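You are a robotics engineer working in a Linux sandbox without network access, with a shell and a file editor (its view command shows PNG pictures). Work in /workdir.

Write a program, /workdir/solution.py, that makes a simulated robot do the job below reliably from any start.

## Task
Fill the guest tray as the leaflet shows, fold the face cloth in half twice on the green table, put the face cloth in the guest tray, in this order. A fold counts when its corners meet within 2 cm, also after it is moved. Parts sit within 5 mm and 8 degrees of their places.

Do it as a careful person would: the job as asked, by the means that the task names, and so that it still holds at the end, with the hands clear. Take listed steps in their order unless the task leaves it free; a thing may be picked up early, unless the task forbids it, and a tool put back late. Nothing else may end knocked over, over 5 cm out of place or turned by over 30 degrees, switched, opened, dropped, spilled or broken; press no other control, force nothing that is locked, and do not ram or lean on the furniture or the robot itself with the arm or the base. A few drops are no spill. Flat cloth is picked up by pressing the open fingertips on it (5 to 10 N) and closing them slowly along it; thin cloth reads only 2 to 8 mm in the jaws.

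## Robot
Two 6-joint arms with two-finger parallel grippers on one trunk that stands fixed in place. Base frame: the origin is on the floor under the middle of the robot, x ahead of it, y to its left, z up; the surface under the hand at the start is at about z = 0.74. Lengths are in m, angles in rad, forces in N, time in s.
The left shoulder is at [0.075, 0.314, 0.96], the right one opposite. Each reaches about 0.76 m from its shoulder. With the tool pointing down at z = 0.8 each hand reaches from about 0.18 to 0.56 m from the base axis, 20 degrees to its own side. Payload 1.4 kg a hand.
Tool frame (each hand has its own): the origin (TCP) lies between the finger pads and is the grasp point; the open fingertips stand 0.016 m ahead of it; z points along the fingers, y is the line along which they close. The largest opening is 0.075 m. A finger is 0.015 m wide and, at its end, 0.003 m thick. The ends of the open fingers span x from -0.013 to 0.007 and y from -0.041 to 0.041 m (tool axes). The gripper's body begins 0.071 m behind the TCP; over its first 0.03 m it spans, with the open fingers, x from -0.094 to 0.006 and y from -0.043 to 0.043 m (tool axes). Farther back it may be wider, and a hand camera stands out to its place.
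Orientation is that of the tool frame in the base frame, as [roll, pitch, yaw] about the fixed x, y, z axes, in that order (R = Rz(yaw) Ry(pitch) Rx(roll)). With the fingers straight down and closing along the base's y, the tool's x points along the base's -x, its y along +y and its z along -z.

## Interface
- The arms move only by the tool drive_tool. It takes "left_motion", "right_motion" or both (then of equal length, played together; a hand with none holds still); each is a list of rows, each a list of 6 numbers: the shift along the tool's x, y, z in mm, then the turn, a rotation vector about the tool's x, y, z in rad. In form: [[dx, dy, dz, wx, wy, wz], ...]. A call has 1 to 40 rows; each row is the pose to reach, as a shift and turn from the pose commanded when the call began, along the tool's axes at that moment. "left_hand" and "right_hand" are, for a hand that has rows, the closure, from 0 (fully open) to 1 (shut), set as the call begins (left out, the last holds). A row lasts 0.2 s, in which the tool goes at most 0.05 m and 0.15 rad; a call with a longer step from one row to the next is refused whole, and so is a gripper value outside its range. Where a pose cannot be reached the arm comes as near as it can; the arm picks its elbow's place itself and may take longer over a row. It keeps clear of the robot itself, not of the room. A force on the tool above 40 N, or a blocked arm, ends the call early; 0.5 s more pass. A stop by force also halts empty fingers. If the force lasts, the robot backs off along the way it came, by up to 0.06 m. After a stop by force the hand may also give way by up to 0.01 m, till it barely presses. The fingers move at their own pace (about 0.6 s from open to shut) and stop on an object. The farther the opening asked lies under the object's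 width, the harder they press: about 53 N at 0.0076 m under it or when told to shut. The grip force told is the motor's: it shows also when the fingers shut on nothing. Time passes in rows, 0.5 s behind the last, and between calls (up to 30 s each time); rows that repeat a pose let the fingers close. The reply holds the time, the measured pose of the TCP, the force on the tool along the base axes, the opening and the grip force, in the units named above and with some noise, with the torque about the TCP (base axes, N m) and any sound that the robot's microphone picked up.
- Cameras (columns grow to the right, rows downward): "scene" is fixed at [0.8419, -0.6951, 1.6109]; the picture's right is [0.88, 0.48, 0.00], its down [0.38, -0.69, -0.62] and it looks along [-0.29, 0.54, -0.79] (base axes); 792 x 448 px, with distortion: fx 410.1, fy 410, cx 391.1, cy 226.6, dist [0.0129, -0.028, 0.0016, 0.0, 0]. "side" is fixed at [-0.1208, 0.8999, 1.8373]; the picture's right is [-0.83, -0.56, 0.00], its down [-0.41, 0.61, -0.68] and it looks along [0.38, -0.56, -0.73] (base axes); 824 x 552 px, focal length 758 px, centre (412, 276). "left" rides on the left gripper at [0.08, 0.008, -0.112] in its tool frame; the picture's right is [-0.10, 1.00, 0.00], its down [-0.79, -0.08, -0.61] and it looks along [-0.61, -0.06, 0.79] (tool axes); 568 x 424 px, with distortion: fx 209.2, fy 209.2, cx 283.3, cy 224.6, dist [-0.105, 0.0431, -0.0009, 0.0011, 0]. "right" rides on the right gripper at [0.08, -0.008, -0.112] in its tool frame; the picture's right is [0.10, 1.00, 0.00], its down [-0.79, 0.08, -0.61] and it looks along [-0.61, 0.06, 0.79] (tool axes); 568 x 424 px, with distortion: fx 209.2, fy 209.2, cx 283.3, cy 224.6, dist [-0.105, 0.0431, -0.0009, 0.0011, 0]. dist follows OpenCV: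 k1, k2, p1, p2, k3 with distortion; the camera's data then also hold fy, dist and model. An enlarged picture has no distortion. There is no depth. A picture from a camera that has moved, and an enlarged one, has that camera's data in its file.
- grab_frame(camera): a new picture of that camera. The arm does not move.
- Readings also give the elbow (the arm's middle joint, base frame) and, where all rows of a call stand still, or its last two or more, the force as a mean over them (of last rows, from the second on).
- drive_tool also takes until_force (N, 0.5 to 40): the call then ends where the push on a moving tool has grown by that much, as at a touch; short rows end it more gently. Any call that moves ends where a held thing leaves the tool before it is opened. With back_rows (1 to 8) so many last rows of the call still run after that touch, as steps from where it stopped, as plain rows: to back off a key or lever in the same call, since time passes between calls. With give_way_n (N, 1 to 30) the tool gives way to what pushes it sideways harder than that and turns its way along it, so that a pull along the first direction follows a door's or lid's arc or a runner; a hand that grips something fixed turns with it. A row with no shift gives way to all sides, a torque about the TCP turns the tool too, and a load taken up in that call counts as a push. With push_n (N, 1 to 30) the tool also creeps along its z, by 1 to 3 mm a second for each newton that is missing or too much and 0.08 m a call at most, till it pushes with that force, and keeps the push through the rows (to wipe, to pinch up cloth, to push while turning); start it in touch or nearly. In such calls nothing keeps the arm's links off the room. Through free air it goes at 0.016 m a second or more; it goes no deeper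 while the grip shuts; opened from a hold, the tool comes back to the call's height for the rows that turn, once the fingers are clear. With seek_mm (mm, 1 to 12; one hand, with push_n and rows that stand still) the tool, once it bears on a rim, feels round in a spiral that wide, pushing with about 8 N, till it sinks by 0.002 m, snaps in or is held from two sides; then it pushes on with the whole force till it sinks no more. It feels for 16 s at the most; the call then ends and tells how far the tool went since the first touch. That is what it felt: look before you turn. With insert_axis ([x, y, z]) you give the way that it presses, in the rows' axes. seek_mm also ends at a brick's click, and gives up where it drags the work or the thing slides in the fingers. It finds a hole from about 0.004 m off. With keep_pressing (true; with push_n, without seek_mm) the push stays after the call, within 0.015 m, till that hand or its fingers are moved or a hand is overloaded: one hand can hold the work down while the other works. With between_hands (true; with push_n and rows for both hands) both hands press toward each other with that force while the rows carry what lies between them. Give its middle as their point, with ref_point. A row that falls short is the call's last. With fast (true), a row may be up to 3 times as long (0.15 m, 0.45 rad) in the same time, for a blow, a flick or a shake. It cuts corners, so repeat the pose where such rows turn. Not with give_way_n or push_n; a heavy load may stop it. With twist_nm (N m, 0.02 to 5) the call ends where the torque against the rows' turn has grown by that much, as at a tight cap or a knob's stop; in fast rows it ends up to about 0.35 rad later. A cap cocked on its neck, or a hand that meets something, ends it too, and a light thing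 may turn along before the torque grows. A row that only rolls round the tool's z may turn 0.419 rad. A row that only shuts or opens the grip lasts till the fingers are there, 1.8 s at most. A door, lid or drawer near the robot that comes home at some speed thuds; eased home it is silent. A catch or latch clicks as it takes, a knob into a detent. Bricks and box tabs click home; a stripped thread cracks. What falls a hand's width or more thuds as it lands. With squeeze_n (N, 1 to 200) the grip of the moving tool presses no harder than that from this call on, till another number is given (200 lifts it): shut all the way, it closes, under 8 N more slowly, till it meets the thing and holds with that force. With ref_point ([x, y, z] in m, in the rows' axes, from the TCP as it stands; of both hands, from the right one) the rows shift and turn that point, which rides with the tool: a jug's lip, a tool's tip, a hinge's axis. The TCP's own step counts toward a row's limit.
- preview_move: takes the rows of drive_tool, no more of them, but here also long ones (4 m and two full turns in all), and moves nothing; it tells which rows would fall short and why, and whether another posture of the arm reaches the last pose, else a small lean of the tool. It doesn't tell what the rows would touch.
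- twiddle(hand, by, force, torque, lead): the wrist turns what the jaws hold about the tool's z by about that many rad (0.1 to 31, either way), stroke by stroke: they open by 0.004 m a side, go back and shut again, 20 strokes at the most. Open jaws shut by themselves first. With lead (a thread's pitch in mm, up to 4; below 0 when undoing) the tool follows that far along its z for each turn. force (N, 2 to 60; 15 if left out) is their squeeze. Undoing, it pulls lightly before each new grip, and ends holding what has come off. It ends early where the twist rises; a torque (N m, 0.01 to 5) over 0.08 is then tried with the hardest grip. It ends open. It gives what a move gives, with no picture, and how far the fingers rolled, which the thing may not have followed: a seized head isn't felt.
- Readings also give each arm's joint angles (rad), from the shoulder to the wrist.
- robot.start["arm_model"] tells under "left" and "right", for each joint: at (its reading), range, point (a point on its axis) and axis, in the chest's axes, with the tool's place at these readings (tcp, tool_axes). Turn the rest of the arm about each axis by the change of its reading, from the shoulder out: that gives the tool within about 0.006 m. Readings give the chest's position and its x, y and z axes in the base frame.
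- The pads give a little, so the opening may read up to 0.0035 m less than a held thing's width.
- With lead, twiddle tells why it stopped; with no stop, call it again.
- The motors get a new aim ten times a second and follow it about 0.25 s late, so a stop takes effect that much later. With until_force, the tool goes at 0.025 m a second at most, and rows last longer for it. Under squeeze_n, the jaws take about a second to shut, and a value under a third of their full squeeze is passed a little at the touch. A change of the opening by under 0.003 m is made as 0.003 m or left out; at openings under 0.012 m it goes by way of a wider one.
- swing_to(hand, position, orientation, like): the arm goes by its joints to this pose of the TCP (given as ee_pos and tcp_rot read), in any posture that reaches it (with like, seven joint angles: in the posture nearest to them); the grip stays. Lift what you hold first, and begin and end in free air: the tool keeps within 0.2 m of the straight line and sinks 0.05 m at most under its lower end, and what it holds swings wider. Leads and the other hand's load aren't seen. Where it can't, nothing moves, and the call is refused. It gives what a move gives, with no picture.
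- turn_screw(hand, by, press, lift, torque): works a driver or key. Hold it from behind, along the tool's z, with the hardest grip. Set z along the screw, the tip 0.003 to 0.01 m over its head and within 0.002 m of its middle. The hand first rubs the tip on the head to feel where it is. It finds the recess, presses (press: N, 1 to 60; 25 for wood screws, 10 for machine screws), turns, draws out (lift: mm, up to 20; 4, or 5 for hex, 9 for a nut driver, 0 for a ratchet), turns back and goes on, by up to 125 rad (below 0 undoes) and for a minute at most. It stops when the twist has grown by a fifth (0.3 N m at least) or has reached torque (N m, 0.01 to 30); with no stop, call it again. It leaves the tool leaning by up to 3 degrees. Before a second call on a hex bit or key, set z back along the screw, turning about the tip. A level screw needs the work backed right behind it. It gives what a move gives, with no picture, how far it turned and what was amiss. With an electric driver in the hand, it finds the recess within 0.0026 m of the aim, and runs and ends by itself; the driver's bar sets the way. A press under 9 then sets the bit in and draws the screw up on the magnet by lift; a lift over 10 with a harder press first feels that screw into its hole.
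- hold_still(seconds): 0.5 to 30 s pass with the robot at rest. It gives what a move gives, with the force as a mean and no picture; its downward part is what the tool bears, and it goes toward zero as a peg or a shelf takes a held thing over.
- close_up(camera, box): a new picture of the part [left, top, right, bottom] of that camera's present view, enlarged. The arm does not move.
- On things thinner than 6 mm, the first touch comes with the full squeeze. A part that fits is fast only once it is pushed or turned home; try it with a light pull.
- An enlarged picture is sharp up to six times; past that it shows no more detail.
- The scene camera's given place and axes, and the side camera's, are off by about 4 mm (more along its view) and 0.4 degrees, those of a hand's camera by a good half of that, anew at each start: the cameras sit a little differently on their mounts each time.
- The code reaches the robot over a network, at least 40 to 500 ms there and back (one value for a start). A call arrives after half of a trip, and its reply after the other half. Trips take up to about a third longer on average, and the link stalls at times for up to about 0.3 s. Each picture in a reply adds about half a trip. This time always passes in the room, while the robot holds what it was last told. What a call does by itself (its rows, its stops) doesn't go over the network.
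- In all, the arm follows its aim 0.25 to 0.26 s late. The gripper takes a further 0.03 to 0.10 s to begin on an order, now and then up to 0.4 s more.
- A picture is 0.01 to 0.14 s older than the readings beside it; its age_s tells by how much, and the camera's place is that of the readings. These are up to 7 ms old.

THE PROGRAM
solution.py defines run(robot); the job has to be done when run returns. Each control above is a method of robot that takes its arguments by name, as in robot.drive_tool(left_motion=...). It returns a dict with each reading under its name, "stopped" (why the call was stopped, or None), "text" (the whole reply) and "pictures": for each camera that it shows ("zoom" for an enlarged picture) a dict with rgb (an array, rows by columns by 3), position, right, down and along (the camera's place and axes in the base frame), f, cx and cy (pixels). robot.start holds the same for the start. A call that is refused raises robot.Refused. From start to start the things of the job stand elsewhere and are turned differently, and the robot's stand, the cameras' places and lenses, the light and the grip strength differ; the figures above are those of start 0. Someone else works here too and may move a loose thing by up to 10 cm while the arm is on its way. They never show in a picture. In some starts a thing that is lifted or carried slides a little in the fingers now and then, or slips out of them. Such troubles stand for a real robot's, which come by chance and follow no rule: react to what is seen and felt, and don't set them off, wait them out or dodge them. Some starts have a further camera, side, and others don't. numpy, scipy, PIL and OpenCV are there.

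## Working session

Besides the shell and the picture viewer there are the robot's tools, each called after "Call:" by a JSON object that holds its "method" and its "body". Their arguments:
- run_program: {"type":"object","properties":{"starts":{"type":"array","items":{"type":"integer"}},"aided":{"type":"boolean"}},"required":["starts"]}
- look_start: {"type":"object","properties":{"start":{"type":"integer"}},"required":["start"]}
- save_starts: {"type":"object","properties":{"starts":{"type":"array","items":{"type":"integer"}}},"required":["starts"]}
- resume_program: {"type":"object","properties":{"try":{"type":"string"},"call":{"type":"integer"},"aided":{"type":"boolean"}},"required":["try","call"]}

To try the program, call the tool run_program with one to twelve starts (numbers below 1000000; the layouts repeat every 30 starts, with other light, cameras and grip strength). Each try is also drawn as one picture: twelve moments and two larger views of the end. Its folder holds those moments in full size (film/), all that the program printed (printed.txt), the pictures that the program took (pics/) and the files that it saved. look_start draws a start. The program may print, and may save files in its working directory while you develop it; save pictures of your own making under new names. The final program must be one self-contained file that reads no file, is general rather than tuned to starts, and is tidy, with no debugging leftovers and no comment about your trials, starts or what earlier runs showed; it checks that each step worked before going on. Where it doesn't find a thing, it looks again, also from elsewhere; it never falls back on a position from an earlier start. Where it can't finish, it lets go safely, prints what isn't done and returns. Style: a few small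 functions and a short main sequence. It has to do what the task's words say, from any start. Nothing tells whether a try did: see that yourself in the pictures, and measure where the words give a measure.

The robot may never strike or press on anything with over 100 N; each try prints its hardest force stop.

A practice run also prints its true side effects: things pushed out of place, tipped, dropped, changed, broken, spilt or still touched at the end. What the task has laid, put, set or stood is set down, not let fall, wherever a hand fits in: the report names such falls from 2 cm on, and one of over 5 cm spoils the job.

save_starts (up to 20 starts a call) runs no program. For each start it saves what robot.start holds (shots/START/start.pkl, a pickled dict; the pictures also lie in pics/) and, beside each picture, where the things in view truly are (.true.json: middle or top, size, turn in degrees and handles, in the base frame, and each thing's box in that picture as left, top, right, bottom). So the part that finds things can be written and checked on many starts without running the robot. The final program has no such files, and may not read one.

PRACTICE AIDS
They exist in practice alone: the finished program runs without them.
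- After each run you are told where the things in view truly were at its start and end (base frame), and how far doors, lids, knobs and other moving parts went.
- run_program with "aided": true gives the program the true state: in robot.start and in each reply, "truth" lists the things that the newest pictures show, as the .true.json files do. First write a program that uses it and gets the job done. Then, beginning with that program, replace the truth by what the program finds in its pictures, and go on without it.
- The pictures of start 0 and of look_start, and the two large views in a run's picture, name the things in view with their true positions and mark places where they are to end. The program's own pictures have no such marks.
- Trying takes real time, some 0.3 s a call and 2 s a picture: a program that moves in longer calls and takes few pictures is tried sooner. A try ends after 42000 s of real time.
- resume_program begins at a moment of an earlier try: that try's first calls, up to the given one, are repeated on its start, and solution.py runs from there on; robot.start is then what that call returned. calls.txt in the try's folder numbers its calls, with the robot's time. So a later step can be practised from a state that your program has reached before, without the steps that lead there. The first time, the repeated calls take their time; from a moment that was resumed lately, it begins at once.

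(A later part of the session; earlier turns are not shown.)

```bash
cd /workdir && wc -l src/*.py && cat src/fold.py
```

```text
    53 src/cam.py
   114 src/corners.py
   102 src/devhead.py
    63 src/edge0.py
   147 src/fit.py
   229 src/fold.py
   189 src/handle.py
    83 src/kin.py
    60 src/main.py
   130 src/outline.py
   153 src/parts.py
   367 src/rig.py
   220 src/scene.py
   149 src/spread.py
   378 src/stow.py
    67 src/survey.py
   136 src/things.py
  2640 total


# --------------------------------------------------------- folding the cloth

LAY_DOUBLE = np.array([(-0.04, 0.32), (-0.04, 0.31), (-0.04, 0.3), (0, 0.28), (0.06, 0.26), (0.12, 0.228), (0.175, 0.18),
                       (0.205, 0.135), (0.13, 0.125), (0.08, 0.085), (0.065, 0.06), (0.03, 0.012)])
# Where the fingertips go to lay the packet down: inwards from its open edge, aside of the bay's middle, and how high.
LAY_PACKET = ((0.055, 0.022, 0.21), (0.055, 0.022, 0.12), (0.035, 0.03, 0.08), (0.005, 0.03, 0.045), (-0.02, 0.012, 0.022))
MEET = 0.018


def lay_lower_half(scene, ways, place):
    """Lay down the lower half of the hanging cloth, anew if its hem is tucked under; gives its two corners."""
    for attempt in range(3):
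        carry(scene, {arm: (way[13:5:-3] if attempt else way[:5]) + way[5:-1] + [way[-2]] * 2 for arm, way in ways.items()})
        with contextlib.suppress(Trouble):
            corners = [sight_corner(scene, arm, place + [0.02, side * SIDE / 2], [0, -side], [1, 0], 0.003, 0.75)
                       for arm, side in zip(scene.rig.arms, (1, -1))]
            if abs(np.linalg.norm(corners[1] - corners[0]) - SIDE + 0.003) < 0.012:
                return corners
        log("RELAY")
    raise Trouble("the lower half of the cloth does not lie flat")


def fold_first(scene, square):
    """Lift the flat cloth by its near corners and lay them on the other two; gives the lower layer's right corner."""
    rig, ends, place = scene.rig, square[[3, 0]], work_place(scene, 0.175)
    edge = unit(ends[1] - ends[0])
    plan = plan_laying(scene, ends, place, [LAY_DOUBLE] * 2)
    if not plan:
        raise Trouble("the cloth is out of reach")
    poses, shifts, ways = plan
    hover(scene, poses, NIP_GAP)
    errors = [sight_corner(scene, arm, end, SIDES[arm.side] * edge, leftwards(edge), 0.005) - end for arm, end in zip(rig.arms, ends)]
    if np.abs(errors).max() > 0.02:
        raise Trouble("the cloth is not where it was")
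    held = nip(scene, {arm: shifted(poses[arm], 0.7 * error) for arm, error in zip(rig.arms, errors)}, shifts)
    ends = ends + 0.7 * np.array(errors)
    corners = lay_lower_half(scene, ways, place)
    along = unit(corners[1] - corners[0])
    swerve, goals = turn(2, angle_of(along) - angle_of(ends[1] - ends[0])), {}
    for arm, corner, end in zip(rig.arms, corners, ends):
        # The upper layer is laid a little askew: it will run ahead on the inside of the second fold.
        log("lower", arm.side, corner)
        corner = corner + 0.01 * along
        goals[arm] = tips_at(corner + swerve[:2, :2] @ (held[arm] - end), 0, swerve @ poses[arm][1])
        log("goal", arm.side, end, held[arm], corner, tips(goals[arm]))
    set_down(scene, goals, leftwards(along), 0.01)
    return at_level(corners[1] + 0.004 * leftwards(along), TABLE_Z)


def scoop(scene, arm, poses, gaps):
    """Pinch up both layers of an edge: the hand tilts as it closes, so that the outer finger stays on the table."""
    hover(scene, {arm: poses[0]}, gaps[0])
    confirm_outline(scene, arm)
    sunk = touch_down(scene, {arm: poses[0]}, 8)[arm][0][2] - poses[0][0][2]
    for pose, gap in zip(poses[1:], gaps[1:]):
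        with contextlib.suppress(Slip):
            scene.rig.play({arm: [pressing(arm, lifted(pose, sunk), 8 if gap else 6)] * 3}, {arm: gap}, NIP_SQUEEZE)
        log("scoop", arm.gap * 1000, (tips(arm.pose()) - tips(pose)) * 1000, DEV["last"][arm.side + "_wrist_force"])


def fold_second(scene, strip, left, right):
    """Turn the left end of the strip over on to its right end, in an arc that keeps it taut, and sweep its edge open."""
    (arm, watcher), gaps = scene.rig.arms, (0.062, 0.042, 0.022, 0.0)
    along = unit(strip[:2].mean(0) - strip[2:].mean(0))
    across = leftwards(along)
    held, end = left + 0.079 * across + 0.0325 * along, right + 0.072 * across - 0.038 * along
    stages = [(held - along * max(gap, 0.01) / 2, 0, -tilt) for gap, tilt in zip(gaps, (0.07, 0.1, 0.195, 0.3))]
    stages += [(held + (end - held) * (1 - np.cos(angle)) / 2, 0.012 + 0.021 * angle / np.pi + 0.09 * np.sin(angle),
                np.interp(angle, (0.3, 2), (-0.3, 0.6))) for angle in np.linspace(0.1, np.pi, 15)]
    stages += [(end + 0.055 * along, 0.033, 0.35), (end + 0.055 * along, 0.1, 0.2)]
    way = tilted_way(stages, along, 1, 0.35)
    make_way(scene, watcher)
    travel(scene, watcher, watcher.solve(*reaching(watcher, strip[0] + [0.04, -0.34], 0.24, 1.0)), 1e-4)
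    if not is_free(scene, {arm: way[:4] + [within_reach(arm, pose) for pose in way[4:]]}):
        raise Trouble("the cloth is out of reach")
    log("flip", *[np.linalg.norm(within_reach(arm, way[i])[1] - way[i][1]) * 0.707 for i in (4, -3, -2)])
    corner = sight_corner(scene, watcher, strip[0], across, -along, 0.006)
    scoop(scene, arm, way, gaps)
    carry(scene, {arm: [within_reach(arm, pose) for pose in way[4:-9]]}, 0.12)
    slide = sight_corner(scene, watcher, strip[0], across, -along, 0.006) - corner
    log("slide2", slide)
    way = [within_reach(arm, shifted(pose, slide)) for pose in way[-9:]]
    carry(scene, {arm: way[:-2] + [way[-3]] * 2}, 0.12)
    scene.rig.settle(arm, way[-3][0], 0.003, weights=(1, 1, 0.3), rounds=2)
    dev_zoom(scene, "held")
    scene.rig.grip({arm: 0.04})
    scene.rig.follow({arm: way[-2:]}, 0.08)
    return slide


def folded_to(scene, depth, height, within=0.025):
    """The corners of the folded cloth, which has to be half as wide as the flat one, and so deep."""
    outline = see_cloth(scene, height)
    corners = quadrangle(outline)
    log("folded", corners, side_lengths(corners), shortfalls(outline, corners))
    if np.abs(side_lengths(corners) - [SIDE / 2, depth] * 2).max() > within or shortfalls(outline, corners).max() > within:
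        raise Trouble("the fold is not neat")
    return corners


def several(corners):
    """Whether these are corners of more than one layer, and not just the top and the bottom of one."""
    return len(corners) > 1 and (span_of(corners) > 0.005 or np.ptp(corners[:, 2]) > 0.0085)


def sticks_out(corners, way):
    """Whether a layer lies farther this way than the top one, as that on the inside of a fold has to."""
    return np.max((corners - corners[-1])[:, :2] @ way) > 0.003


def meeting(corners, enough, within):
    """Make sure that enough corners of layers are seen and that they lie close together."""
    if not enough or span_of(corners) > within:
        raise Trouble("the corners of the cloth do not meet")


def fold_twice(scene, within):
    """Spread the cloth and fold it, looking at the layers' corners after each fold; gives the packet's corners."""
    square = spread_cloth(scene)
    log("FLAT", dev_cloth())
    lowest = fold_first(scene, square)
    dev_parked_zoom(scene, "FOLD1")
    strip = folded_to(scene, SIDE, 0.006)
    DEV["note"] = "C1"
    left = layer_corners(scene, strip, 3, 0.008)
    meeting(left, len(left) > 1, within + 0.0005)
    DEV["note"] = "C0"
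    right = layer_corners(scene, strip, 0, 0.008)
    right = right if several(right) else np.r_[[lowest], right]
    meeting(right, len(right) > 1, within + 0.0005)
    right[:, :2] += fold_second(scene, strip, middle_of(left), middle_of(right))
    dev_parked_zoom(scene, "FOLD2")
    packet = folded_to(scene, SIDE / 2, 0.012)
    DEV["note"] = "C2"
    layers = layer_corners(scene, packet, 0, 0.014)
    log("LAYERS", right, layers)
    meeting(np.r_[right, layers], several(layers) and sticks_out(layers, unit(packet[0] - packet[3])), within)
    return packet


def tilted_way(stages, along, side, lean):
    """The tool's poses for stages of spot, height and tilt, with the fingers closing along a direction."""
    across = leftwards(along)
    return [tips_at(spot, height, spin(at_level(across, 0.0) * tilt) @ hand_axes(angle_of(side * across), lean))
            for spot, height, tilt in stages]


def ways_into_bay(scene, arm, pose, side, lean):
    """The rating, the poses and the inward direction of each way to lay the cloth, held by its open edge, into the bay."""
    middle = scene.tray.world([*Tray.bay, 0])[:2]
    for quarter, tilt, more in itertools.product(np.arange(4) * np.pi / 2, (0.5, 0.35, 0.2, 0.05), (0, 0.2, 0.4, 0.6)):
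        along = turn(2, scene.tray.place.value[2] + quarter)[:2, 0]
        way = [tips_at(tips(pose) - 0.03 * unit(pose[1][:, 1] * [side, side, 0]), height, pose[1]) for height in (0.09, 0.21)]
        way += tilted_way([(middle + back * along + aside * leftwards(along), height, -tilt) for back, aside, height in LAY_PACKET],
                          along, side, lean + more)
        with contextlib.suppress(Trouble):
            way[:-1] = [within_reach(arm, high) for high in way[:-1]]
            rating, opened = ease(arm, way[-1]), arm.solve(*shifted(way[-1], -0.03 * along))
            if rating is None or opened is None or scene.gap_to_parts(arm, opened) < 0.015:
                continue
            if is_free(scene, {arm: [pose, *way]}):
                yield rating + 2 * (tilt - more) + 0.2 * way[-1][1][:, 1] @ pose[1][:, 1] - 0.2 * np.sin(quarter), way, along


def put_in_bay(scene, packet):
    """Pinch the open edge of the folded cloth and lay it in the tray's bay; gives the way that its corners point."""
    make_way(scene)
    gaps = OPENING, 0.058, 0.042, 0.028, 0.0
    along = unit(packet[2:].mean(0) - packet[:2].mean(0))
    held = [0.63, 0.37] @ packet[:2] + 0.06 * along
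    stages = [(held - along * max(gap, 0.018) * np.cos(tilt) / 2, 0.007, -tilt) for gap, tilt in zip(gaps, (0.19, 0.24, 0.33, 0.5, 0.6))]
    options = []
    for arm, side, lean in itertools.product(scene.rig.arms, (1, -1), (0.05, -0.2, 0.28)):
        poses = tilted_way(stages, along, side, lean)
        if is_free(scene, {arm: [lifted(poses[0], HOVER), *poses]}):
            options += [(rating - lean ** 2 + 0.6 * (arm is scene.rig.right), arm, poses, side, lean)
                        for rating, _, _ in ways_into_bay(scene, arm, poses[-1], side, lean)]
    if not options:
        raise Trouble("the cloth is out of reach")
    _, arm, poses, side, lean = max(options, key=first)
    log("grab", arm.side, side, lean)
    scoop(scene, arm, poses, gaps)
    pose, scene.cloth_at_tray = poses[-1], True
    for _ in range(3):
        _, way, along = max(ways_into_bay(scene, arm, pose, side, lean), key=first, default=[None] * 3)
        if not way:
            raise Trouble("the bay is out of reach")
        carry(scene, {arm: way[:3]}, 0.1)
        dev_zoom(scene, "carried", 0.15)
        before = scene.tray.world(Tray.corners)
        scene.find_tray_again([scene.overview(), scene.rig.look(arm)])
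        if np.abs(scene.tray.world(Tray.corners) - before).max() < 0.008:
            break
    carry(scene, {arm: way[3:] + way[-1:]}, 0.07)
    dev_zoom(scene, "held")
    for gap in (0.035, 0.055, OPENING):
        scene.rig.follow({arm: [shifted(way[-1], -along * (gap - 0.015) / 2)] * 2}, gaps={arm: gap})
    lift_off(scene, [arm])
    log("bay", along, scene.tray.place.value)
    return unit(leftwards(along) - along)


def check_in_bay(scene, way, within):
    """Make sure that the cloth lies inside the bay, and that its corners, which point this way, still meet."""
    packet = folded_to(scene, SIDE / 2, 0.018, 0.035)
    log("INSIDE", *[f(scene.tray.local(at_level(scene.outline, TABLE_Z))[:, :2] - Tray.bay, 0) for f in (np.min, np.max)])
    if np.abs(scene.tray.local(at_level(scene.outline, TABLE_Z))[:, :2] - Tray.bay).max() > 0.105:
        raise Trouble("the cloth lies on the tray's rim")
    DEV["note"] = "C3"
    layers = layer_corners(scene, packet, (packet @ way).argmax(), 0.02)
    meeting(layers, several(layers), within)


def clear_bay(scene):
    """If the cloth is in the bay, bring it back to the work place, high over the parts."""
    arm, outline = scene.rig.right, see_cloth(scene, 0.012)
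    spots = scene.tray.world(at_level(Tray.bay + block((-0.05, -0.05), (0.05, 0.05), 0.025), 0.0))[:, :2]
    depths = [cv2.pointPolygonTest(outline.astype(np.float32), tuple(spot), True) for spot in spots]
    options = [(rating + 50 * depth, pose) for spot, depth in zip(spots, depths) if depth > max(0.01, max(depths) - 0.02)
               for across in ring(1, 8)[:4] for rating, pose in footings(scene, arm, spot, across, OPENING)]
    if options:
        pose = lifted(max(options, key=first)[1], Tray.floor + 0.008)
        hover(scene, {arm: pose}, OPENING)
        nip(scene, {arm: pose}, {arm: np.zeros(2)}, 14)
        carry(scene, {arm: [reaching(arm, tips(pose), height, heading_of(arm, pose)) for height in (0.1, 0.25, 0.38)]})
        let_go(scene)
        log("TAKEN", dev_cloth(), [dev_offset(scene, p) for p in scene.parts[2:]])
```

```bash
cd /workdir && cat src/main.py && cat src/corners.py && cat m4.sh && cat src/header.txt
```

```text
# ------------------------------------------------------------------- the job

ATTEMPTS = 48


def look_over(rig):
    """Calibrate the robot and find all the things on the table."""
    table, tray, leaflet, shots = survey(rig)
    scene = Scene(rig, table, tray, leaflet)
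    take_stock(scene, [scene.overview()] + [shots[i] for i in (1, 3, 8, 10, 16)])
    return scene


def do_job(scene, within):
    """Do the steps in their order; a cloth that has come to the tray untidily is taken out and folded anew."""
    if scene.cloth_at_tray:
        clear_bay(scene)
        check_parts(scene)
        scene.cloth_at_tray = False
    fill_tray(scene)
    way = put_in_bay(scene, fold_twice(scene, within))
    dev_parked_zoom(scene, "LAID")
    check_in_bay(scene, way, within)
    dev_accept(scene)
    if not check_parts(scene):
        raise Trouble("a part has left its place")


def empty_hands(scene):
    """Set down whatever the hands hold, and lift them off the table."""
    if any(holding(arm) for arm in scene.rig.arms) or scene.loose():
        back_off(scene)
    for arm in filter(holding, scene.rig.arms):
        make_way(scene, arm)
        put_down(scene, arm, plan_relay(scene, arm, arm.load))
    let_go(scene)


def run(robot):
    rig, scene = Rig(robot), None
    for attempt in range(ATTEMPTS):
        try:
            scene = scene or look_over(rig)
            do_job(scene, MEET + 0.002 * ramp(attempt, ATTEMPTS / 2, ATTEMPTS))
            print("Done: the tray is filled and the folded cloth lies in it.")
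            break
        except (Trouble, ValueError, robot.Refused) as trouble:
            log("TROUBLE", trouble, "" if isinstance(trouble, Trouble) else traceback.format_exc())
            print(f"Trouble: {trouble}.")
            with contextlib.suppress(Trouble):
                if scene:
                    empty_hands(scene)
    else:
        undone = [part.name for part in (scene.parts if scene else make_parts()) if not part.stowed]
        print("Not done: not properly in the tray are the", ", ".join(undone + ["folded cloth"]))
    with contextlib.suppress(Trouble):
        if scene:
            make_way(scene)


# ------------------------------------------------- the corners of the layers

GRAIN, STROKE = 0.0003, 20


def viewpoints(arm, target, offset, heading, lean, height):
    """Postures that move a hand's camera, without turning it, round a ring from which it sees a point."""
    axes = hand_axes(heading, lean)
    eyes = target[:2] + offset + ring(1, 6) * [0.04, 0.085] @ turn(2, heading)[:2, :2].T
    eyes = at_level(eyes, TABLE_Z + max(height + (axes @ (arm.eye[0] - TOE))[2], 0.18))
    right, down, along = ((target - eyes) @ axes @ arm.eye[1]).T
    in_view = (np.abs(right) < 0.95 * along) & (np.abs(down + 0.43 * along) < 0.32 * along)
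    postures = [arm.solve(eye - axes @ arm.eye[0], axes, 0.06) for eye in eyes[in_view]]
    return [q for q in postures if q is not None and arm.leeway(q) > 0.006]


def shots_around(scene, target, outward, radius=0.04):
    """Close shots of a point from above and from outside, with the fingers well away from the parts."""
    options = []
    for arm, aside, lean in itertools.product(scene.rig.arms, np.arange(-8, 8) * np.pi / 8, np.arange(-6, 9) * 0.1):
        for offset, height, merit in ((0.05, 0.06, 2.5), (0.05, 0.1, 1.5), (0.01, 0.1, 0)):
            postures = viewpoints(arm, target, offset * outward, angle_of(-outward) + aside, lean, height)
            options.append((len(postures) + merit - 0.3 * abs(aside) - lean ** 2 - arm.distance(target), arm, postures))
    for _, arm, postures in sorted(options, key=first, reverse=True):
        spared = all(scene.gap_to_parts(arm, q) > 0.022 for q in postures)
        postures = [q for q in postures if spared and scene.room(arm, q, OPENING).min() > 0.004]
        if len(postures) > 3:
            make_way(scene, arm)
            for q in postures:
                travel(scene, arm, q, OPENING)
                scene.rig.rest()
                yield scene.rig.look(arm, target + at_level(ring(radius, 8), 0.0))
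                dev_note(DEV["note"], (target[:2] + 0.012 * outward, -outward))
            return
    raise Trouble("there is no room for a close look")


def stroke(angle, start, end):
    """A filter that averages over a stretch of the ray at this angle."""
    along, aside = np.moveaxis(np.stack(np.meshgrid(*[np.arange(-STROKE, STROKE + 1)] * 2), -1) @ turn(2, angle)[:2, :2], -1, 0)
    weights = np.maximum(1 - np.abs(aside), 0) * (along >= start * STROKE) * (along <= end * STROKE)
    return weights / weights.sum()


def edge_starts(image, seen, angles):
    """For each angle and pixel, how clearly a sharp edge sets out from there; shadows have soft edges."""
    fine, coarse = [np.stack(np.gradient(cv2.GaussianBlur(image, (0, 0), blur), axis=(1, 0))) for blur in (0.8, 2.5)]
    sharp, soft = [np.einsum("iyxc,jyxc->yxij", fine, slopes).reshape(*seen.shape, 4) for slopes in (fine, coarse)]
    grain = 5 * np.median(sharp[seen] @ [1, 0, 0, 1]) + 1e-6
    for angle in angles:
        along, across = [np.outer(way, way).ravel() for way in turn(2, angle)[:2, :2].T.astype(np.float32)]
        edges = np.maximum(sharp @ (across - 2 * along) - 1.4 * np.maximum(soft @ across, 0), 0) ** 2 / (sharp @ across + 1e-6)
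        edges = cv2.dilate((seen * edges / (edges + grain)).astype(np.float32), None)
        near, far, behind = [cv2.filter2D(edges, -1, stroke(angle, *stretch)) for stretch in ((0.1, 0.5), (0.5, 1), (-0.7, -0.2))]
        yield np.minimum(near, far) - 0.5 * behind


def corner_rays(shot, target, sides):
    """The rays to what looks like corners of the cloth with edges along these two ways, and how much it does."""
    grid = target + at_level(np.stack(np.meshgrid(*[np.arange(-0.045, 0.045, GRAIN)] * 2), -1) @ sides, 0.0)
    pixels = shot.project(grid)
    seen = ndimage.minimum_filter(shot.open(pixels), 7)
    if not seen.any():
        return np.zeros((0, 3)), np.zeros(0)
    swerves = np.radians(np.arange(-35, 36, 7))
    starts = np.array(list(edge_starts(np.sqrt(sample(shot.smooth, pixels) + 4), seen, np.r_[swerves, swerves + np.pi / 2])))
    ones, others = np.split(starts, 2)
    square_or_sharper = np.maximum.accumulate(others).take(np.arange(len(swerves)) + 1, 0, mode="clip")
    inside = shot.colours(shot.project(grid + at_level(0.002 * sides.sum(0), 0.0)))
    cloth = ramp(cv2.blur(ramp(inside[..., 1] + 0.5 * inside[..., 0], 0.05, 0.2), (7, 7)), 0.1, 0.5)
    scores = np.minimum(ones, square_or_sharper).max(0) * cloth
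    found = (scores == ndimage.maximum_filter(scores, 11)) & (scores > 0.2)
    return unit(grid[found] - shot.position), scores[found]


def crossings(shots, sightings, level):
    """The points near a level where well scored rays of several shots meet; each ray counts for one point."""
    rays, scores = map(np.concatenate, zip(*sightings))
    views = np.repeat(np.arange(len(shots)), [len(own) for own, _ in sightings])
    across = np.eye(3) - rays[:, :, None] * rays[:, None]
    feet = np.einsum("nij,nj->ni", across, np.array([shot.position for shot in shots])[views])
    i, j = np.nonzero(views[:, None] < views)
    points = np.linalg.solve(across[i] + across[j], (feet[i] + feet[j])[..., None])[..., 0]
    points = points[np.abs(points[:, 2] - level) < 0.03]
    passes = np.exp(-0.5 * np.sum((np.einsum("nij,pj->pni", across, points) - feet) ** 2, -1) / 0.001 ** 2)
    while len(points):
        support = np.mean([(passes * scores)[:, views == view].max(1, initial=0) for view in range(len(shots))], 0)
        if support.max() < 0.3:
            return
        weights = passes[support.argmax()] * scores
        yield np.linalg.solve(np.tensordot(weights, across, 1), weights @ feet)
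        scores = scores * (passes[support.argmax()] < 0.2)


def layer_corners(scene, corners, index, height):
    """The corners of the layers that show at one corner of the folded cloth, from the lowest up."""
    inward = unit(unit(corners[index - 1] - corners[index]) + unit(corners[index - 3] - corners[index]))
    sides = unit(np.array([inward - leftwards(inward), inward + leftwards(inward)]))
    target = at_level(corners[index] + 0.012 * inward, TABLE_Z + height)
    shots = list(shots_around(scene, target, -inward))
    found = list(crossings(shots, [corner_rays(shot, target, sides) for shot in shots], target[2]))
    log(DEV["note"], len(shots), shots[0].arm.side, [(p * 1000).round(1) for p in found])
    return np.reshape(sorted(found, key=lambda point: point[2]), (-1, 3))


def span_of(points):
    """The largest level distance between two of the points."""
    return np.linalg.norm(points[:, None, :2] - points[:, :2], axis=2).max()


def middle_of(points):
    return (points.min(0) + points.max(0))[:2] / 2
#!/bin/bash
cd /workdir; echo "PAR=dict($1)" > /tmp/par.py; ./mk.sh /tmp/par.py exp/m4.py 2>&1 | grep -v "DUPLICATE def \(run\|do_job\|put_in_bay\)"
"""Fill the guest tray, fold the face cloth in half twice, and lay it in the tray.

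The arms are first calibrated on the edges of the table and the tray. Each part is then found, picked and set
into its seat under a hand's camera. The crumpled cloth is spread, folded and carried to the tray's bay; its
corners are looked at after each of these steps, and it is folded anew unless they meet.
"""
```

```bash
cd /workdir && cp -r src exp/src_ctx14a && cat f21.py && python3 f21.py 2>&1 | tail -70; cat final.py | head -80; cat exp/m4.py
```

```text
from f15 import *
B=[a for a in A if 'C3' in a and len(a['C3']) and len(a['Q'])>2 and span(a['FOLD2'])<22]
for a in B:
    f=local(a['Q'][2],a['LAID']); b,c=local(a['Q'][1],a['FOLD2'])(a['FOLD2']),f(a['LAID']); a['loc']=c; a['det']=f(a['C3']); d=(c-b)[:,:2]; a['d1']=d[0]-d[1:3].mean(0)
if __name__=='__main__':
  for a in sorted(B,key=lambda a:np.linalg.norm(a['d1'])):
    c=a['loc']; h=a['carried']; dn=a['down']
    print(f"{a['id'][1:]:12s} g{a['scoop'][-1]:.1f} d1{S(a['d1'])} hang{np.linalg.norm(h[0]-h[1]):.0f} down{np.linalg.norm(dn[0]-dn[1]):.0f} {span(c):2.0f}/{span(a['C3']):2.0f} {''.join(sorted(set(who(a['C3'],a['LAID'])))):5s} n{len(distinct(a['C3']))} out{S((c[1:,:2].min(0)-c[0,:2]))} z{a['C3'][:,2].min():.0f}")
69_52 c1365  g14.6 d1[1,-1] hang23 down22 13/14 134   n3 out[4,-6] z7
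68_44 c258   g14.9 d1[1,0] hang8 down8 10/10 34    n2 out[3,-8] z22
70_62 c342   g15.4 d1[-1,-1] hang8 down7 12/13 134   n3 out[7,-7] z12
68_44 c731   g14.5 d1[-1,-1] hang26 down26 14/14 134   n3 out[4,-11] z12
68_37 c886   g14.3 d1[1,2] hang11 down10 13/13 234   n3 out[-2,-9] z14
69_3 c361    g14.3 d1[-1,2] hang12 down13 14/14 1234  n3 out[5,-6] z12
69_50 c869   g15.1 d1[2,0] hang18 down16 14/11 34    n2 out[-1,-6] z24
69_41 c707   g15.4 d1[2,0] hang6 down5 10/10 34    n2 out[1,-10] z21
72_71 c409   g14.2 d1[2,1] hang8 down12 11/12 234   n3 out[2,-5] z17
72_74 c256   g14.3 d1[2,1] hang8 down8 17/18 234   n3 out[-14,-9] z16
73_115 c318  g15.1 d1[-2,-1] hang14 down14 22/23 234   n3 out[-3,-6] z15
68_37 c640   g15.2 d1[0,-2] hang7 down8 16/11 34    n2 out[-7,-16] z18
68_37 c2093  g15.0 d1[-2,2] hang12 down14 15/14 134   n3 out[8,-11] z11
68_35 c855   g14.9 d1[2,1] hang18 down21 16/18 234   n3 out[-9,-10] z21
70_63 c678   g15.8 d1[-2,0] hang6 down8 11/10 12    n2 out[5,-6] z11
70_65 c1164  g15.1 d1[2,-1] hang14 down13 16/15 134   n3 out[2,-15] z11
72_80 c427   g14.9 d1[0,-2] hang6 down6 13/11 124   n3 out[4,-8] z11
68_52 c966   g14.6 d1[0,-2] hang8 down8 16/17 1234  n4 out[6,-7] z7
73_75 c971   g15.5 d1[2,-2] hang8 down21 12/ 0 3     n1 out[1,-12] z19
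68_37 c1454  g15.0 d1[-2,1] hang17 down16 15/13 34    n2 out[1,-10] z19
68_46 c1988  g13.9 d1[2,-1] hang7 down7 19/21 234   n3 out[-3,-7] z17
68_35 c1759  g13.7 d1[2,-1] hang15 down16 17/15 34    n2 out[-4,-4] z24
68_41 c2035  g15.7 d1[3,0] hang11 down10 11/11 234   n3 out[1,-7] z17
69_9 c425    g15.2 d1[1,-3] hang10 down11 13/14 34    n2 out[0,-10] z14
68_52 c2549  g14.6 d1[-3,2] hang12 down13 16/17 1234  n4 out[5,-10] z11
68_58 c2211  g14.1 d1[0,3] hang9 down9 17/19 134?  n3 out[4,-15] z9
69_13 c604   g15.2 d1[3,0] hang9 down9 15/16 34    n2 out[-1,-11] z21
72_62 c638   g14.0 d1[-3,0] hang10 down8 13/14 1234  n4 out[5,-11] z9
69_3 c1203   g13.7 d1[-2,-3] hang9 down9 16/16 1234  n3 out[4,-5] z14
68_41 c2501  g13.5 d1[3,-2] hang14 down17  7/ 9 34    n2 out[-3,-7] z27
68_52 c2249  g11.6 d1[-3,2] hang13 down10 20/17 34    n2 out[-1,-20] z16
73_105 c361  g15.2 d1[3,-2] hang7 down9 12/ 8 234   n3 out[-2,-12] z16
69_50 c456   g15.1 d1[4,0] hang9 down8 13/ 2 23    n2 out[-4,-10] z16
69_52 c797   g14.9 d1[2,-4] hang13 down15  8/ 8 34?   n2 out[1,-4] z23
68_46 c1707  g14.6 d1[4,-1] hang12 down10 19/19 234   n3 out[0,-9] z17
68_50 c1073  g14.0 d1[4,-3] hang16 down16 17/18 1234  n4 out[1,-4] z11
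73_110 c793  g15.0 d1[4,-1] hang8 down9 11/10 34    n2 out[-2,-10] z23
68_58 c988   g13.9 d1[4,-2] hang18 down19 10/11 134   n3 out[6,-9] z10
68_44 c2383  g14.7 d1[-5,0] hang6 down6 16/15 34    n2 out[-8,-9] z30
68_50 c265   g14.8 d1[-1,-5] hang12 down12 21/22 1234  n4 out[6,-8] z11
73_66 c756   g14.0 d1[2,5] hang11 down9 12/13 134   n3 out[5,-11] z9
68_41 c1257  g13.8 d1[-4,-4] hang12 down11 14/ 8 134   n3 out[7,-3] z12
68_52 c350   g14.3 d1[0,-5] hang10 down7 10/14 134   n3 out[5,-6] z14
70_66 c1746  g13.7 d1[0,6] hang16 down13 16/ 0 3     n1 out[2,-16] z19
69_13 c1987  g15.0 d1[4,4] hang8 down8 14/11 23    n2 out[-7,-14] z12
68_35 c1473  g14.6 d1[6,0] hang12 down16 11/ 9 34    n2 out[-4,-11] z24
73_95 c1639  g13.0 d1[-4,-4] hang16 down16 11/10 234   n3 out[5,-7] z9
73_93 c292   g15.4 d1[6,-3] hang9 down8 15/15 34    n2 out[-2,-12] z20
69_13 c1010  g14.6 d1[6,2] hang13 down11 16/13 34    n2 out[-8,-7] z24
68_37 c1779  g14.9 d1[4,-6] hang18 down19 16/16 34    n2 out[0,0] z24
68_46 c850   g13.6 d1[7,2] hang14 down14 17/18 234   n3 out[-14,-7] z12
73_75 c724   g15.2 d1[8,-1] hang11 down13 13/ 0 3     n1 out[-10,-9] z26
70_60 c491   g14.2 d1[5,-7] hang20 down23 12/14 1234  n3 out[0,-4] z12
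70_88 c435   g14.4 d1[4,8] hang21 down26 16/14 34    n2 out[-5,-16] z18
70_63 c361   g15.1 d1[8,-4] hang9 down12 11/ 0 2     n1 out[-5,-2] z14
68_44 c1342  g13.9 d1[-9,-1] hang21 down24 17/16 13    n2 out[15,-8] z10
73_96 c389   g14.4 d1[10,-1] hang13 down13 15/12 34?   n3 out[-15,-3] z13
73_95 c776   g13.8 d1[8,-6] hang7 down10 18/21 1234  n4 out[-6,0] z10
68_41 c653   g15.9 d1[-10,1] hang7 down6 19/20 1234? n5 out[7,-7] z12
69_36 c395   g14.9 d1[7,-8] hang13 down12 16/16 34    n2 out[-9,-6] z20
68_46 c1377  g11.2 d1[12,-5] hang8 down8 17/19 234   n3 out[-11,-10] z20
68_44 c2039  g13.2 d1[8,-10] hang19 down18  9/11 34    n2 out[-3,-2] z20
68_35 c533   g14.2 d1[5,-13] hang10 down8 14/11 134   n3 out[0,-3] z14
72_66 c754   g14.0 d1[-6,-13] hang17 down14 30/29 124?  n4 out[3,6] z6
72_66 c1648  g13.7 d1[-7,-13] hang11 down12 33/32 134   n3 out[7,3] z6
68_37 c2446  g14.7 d1[6,-15] hang23 down22 16/18 134   n3 out[-3,3] z12
68_46 c260   g15.0 d1[6,-18] hang7 down10 11/11 1234  n4 out[-2,3] z8
68_35 c1233  g14.2 d1[8,-20] hang7 down7 19/19 1234? n4 out[-7,7] z10
73_75 c1228  g15.5 d1[19,-12] hang14 down26 21/14 13    n2 out[-19,2] z12
73_115 c1033 g17.8 d1[-1,23] hang6 down5 30/ 8 34    n2 out[-1,-30] z24
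import ast,re,sys,builtins,collections
src=''.join(open(f'/workdir/src/{f}.py').read() for f in open('/workdir/src/ORDER').read().split())
src=open('/workdir/src/header.txt').read()+src.replace(' and not DEV.get("doubt")','')
drop=set()
for n in ast.walk(ast.parse(src)):
    if isinstance(n,ast.Expr) and isinstance(n.value,ast.Call) and isinstance(n.value.func,ast.Name) and re.fullmatch(r'log|keep|dev_\w+',n.value.func.id) \
       or isinstance(n,ast.Assign) and ast.unparse(n.targets[0]).startswith('DEV['):
        drop|=set(range(n.lineno,n.end_lineno+1))
src=''.join(l for i,l in enumerate(src.splitlines(True),1) if i not in drop)
assert not re.search(r'\bDEV\b|dev_|(?<!np\.)\blog\(|TUNE|truth|traceback',src)
tree=ast.parse(src)
used=collections.Counter([n.id for n in ast.walk(tree) if isinstance(n,ast.Name) and isinstance(n.ctx,ast.Load)]+[n.attr for n in ast.walk(tree) if isinstance(n,ast.Attribute) and isinstance(n.ctx,ast.Load)])
top=set()
for n in tree.body:
    if isinstance(n,(ast.Import,ast.ImportFrom)): top|={a.asname or a.name for a in n.names}
    elif isinstance(n,(ast.FunctionDef,ast.ClassDef)): assert n.name not in top,n.name; top.add(n.name)
    else: top|={m.id for m in ast.walk(n) if isinstance(m,ast.Name) and isinstance(m.ctx,ast.Store)}
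print('unused',[t for t in top if not used[t]],[n.name for n in ast.walk(tree) if isinstance(n,ast.FunctionDef) and not used[n.name] and n.name[0]!='_'],{n.attr for n in ast.walk(tree) if isinstance(n,ast.Attribute) and not used[n.attr]})
for f in [n for c in [tree]+[c for c in tree.body if isinstance(c,ast.ClassDef)] for n in c.body if isinstance(n,ast.FunctionDef)]:
    st={m.id for m in ast.walk(f) if isinstance(m,ast.Name) and isinstance(m.ctx,ast.Store)}|{m.arg for m in ast.walk(f) if isinstance(m,ast.arg)}|{m.name for m in ast.walk(f) if m is not f and isinstance(m,(ast.FunctionDef,ast.ExceptHandler)) and m.name}
    ld={m.id for m in ast.walk(f) if isinstance(m,ast.Name) and isinstance(m.ctx,ast.Load)}
    if st-ld-{'_','self'}: print('unused in',f.name,st-ld-{'_','self'})
    if ld-st-top-set(dir(builtins)): print('UNDEFINED in',f.name,ld-st-top-set(dir(builtins)))
    if st&top: print('shadows in',f.name,st&top)
print(len(src.splitlines()),'lines; longest',max(map(len,src.splitlines())),sum(len(l)>130 for l in src.splitlines()))
open(sys.argv[1] if len(sys.argv)>1 else '/workdir/solution.py','w').write(src)
job0,run0,put0=do_job,run,put_in_bay
def put_in_bay(scene,packet):
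    log('FACTORS',{}); dev_save(scene,f"packet{DEV['calls']}.pkl"); return put0(scene,packet)
def do_job(scene,slack):
    DEV['scene']=scene
    if time.time()-DEV['t0']>PAR['limit']*60: raise Enough
    job0(scene,slack)
def run(robot):
    DEV['never']=PAR.get('never'); DEV['doubt']=PAR.get('doubt'); DEV['rng']=np.random.default_rng(int(abs(robot.start['pictures']['scene']['position'][0])*1e5))
    DEV['doubt']=DEV['rng'].random()<PAR.get('doubt',0)
    try: run0(Spy(robot))
    except Enough: pass
    except Exception: log(traceback.format_exc()); print(traceback.format_exc()[-300:])
    finally:
        DEV['shots']=[s for s in DEV['shots'] if str(s['note'] if isinstance(s,dict) else getattr(s,'note',''))[:2] in('C2','C3','he','FO','LA','ca','se','ar')]
        scene=DEV.get('scene'); dump(scene and dict(table=scene.table.place.value,tray=scene.tray.place.value,leaflet=scene.leaflet.place.value))
import builtins
def print(*a,**k):
    if 'file' in k or not str(a[0]).startswith(('Trouble','Looking')): builtins.print(*a,**k)
```

```bash
cd /workdir && grep -n "def distinct" -A8 f1*.py | head -20; cat ed.py; grep -n "def ramp" -A4 src/*.py; grep -n "several" src/*.py
```

```text
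f15.py:7:def distinct(c):
f15.py-8-    keep=[]
f15.py-9-    for p in c:
f15.py-10-        if all(np.linalg.norm((p-q)[:2])>5 or abs(p[2]-q[2])>8.5 for q in keep): keep.append(p)
f15.py-11-    return np.reshape(keep,(-1,3))
f15.py-12-A=parse('068_* 069_* 070_* 072_* 07[3-9]_*')
f15.py-13-P=[a for a in A if 'C2' in a and len(a['C2']) and 'slide' in a]
f15.py-14-for a in P:
f15.py-15-    lo=a['lower']; al=unit(lo[1]-lo[0]); low=np.r_[lo[1]+4*np.array([-al[1],al[0]]),0]
def sub(f,*pairs):
    s=open(f).read()
    for a,b in zip(pairs[::2],pairs[1::2]):
        if isinstance(a,tuple):
            i=s.index(a[0]); j=s.index(a[1],i) if a[1] else len(s); s=s[:i]+b+s[j:]
        else:
            assert s.count(a)==1,(f,a,s.count(a)); s=s.replace(a,b)
    open(f,'w').write(s)
src/edge0.py:6:def ramp(x, zero, one):
src/edge0.py-7-    return np.clip((x - zero) / (one - zero), 0, 1)
src/edge0.py-8-
src/edge0.py-9-def commonest(colours):
src/edge0.py-10-    counts, a, b = np.histogram2d(colours[:, 0], colours[:, 1], 80, [[-0.7, 0.3], [-0.8, 0.2]])
--
src/fit.py:31:def ramp(x, zero, one):
src/fit.py-32-    return np.clip((x - zero) / (one - zero), 0, 1)
src/fit.py-33-
src/fit.py-34-
src/fit.py-35-def band(x, a, b, c, d):
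src/corners.py:79:    """The points near a level where well scored rays of several shots meet; each ray counts for one point."""
src/fold.py:103:def several(corners):
src/fold.py:131:    right = right if several(right) else np.r_[[lowest], right]
src/fold.py:139:    meeting(np.r_[right, layers], several(layers) and sticks_out(layers, unit(packet[0] - packet[3])), within)
src/fold.py:213:    meeting(layers, several(layers), within)
src/stow.py:273:    """Whether shots from several sides show a part upright and as low as it gets only in its seat."""
src/stow.py:285:    """Look whether a part sits level in its seat; if it does not seem to, look again from several sides."""
```

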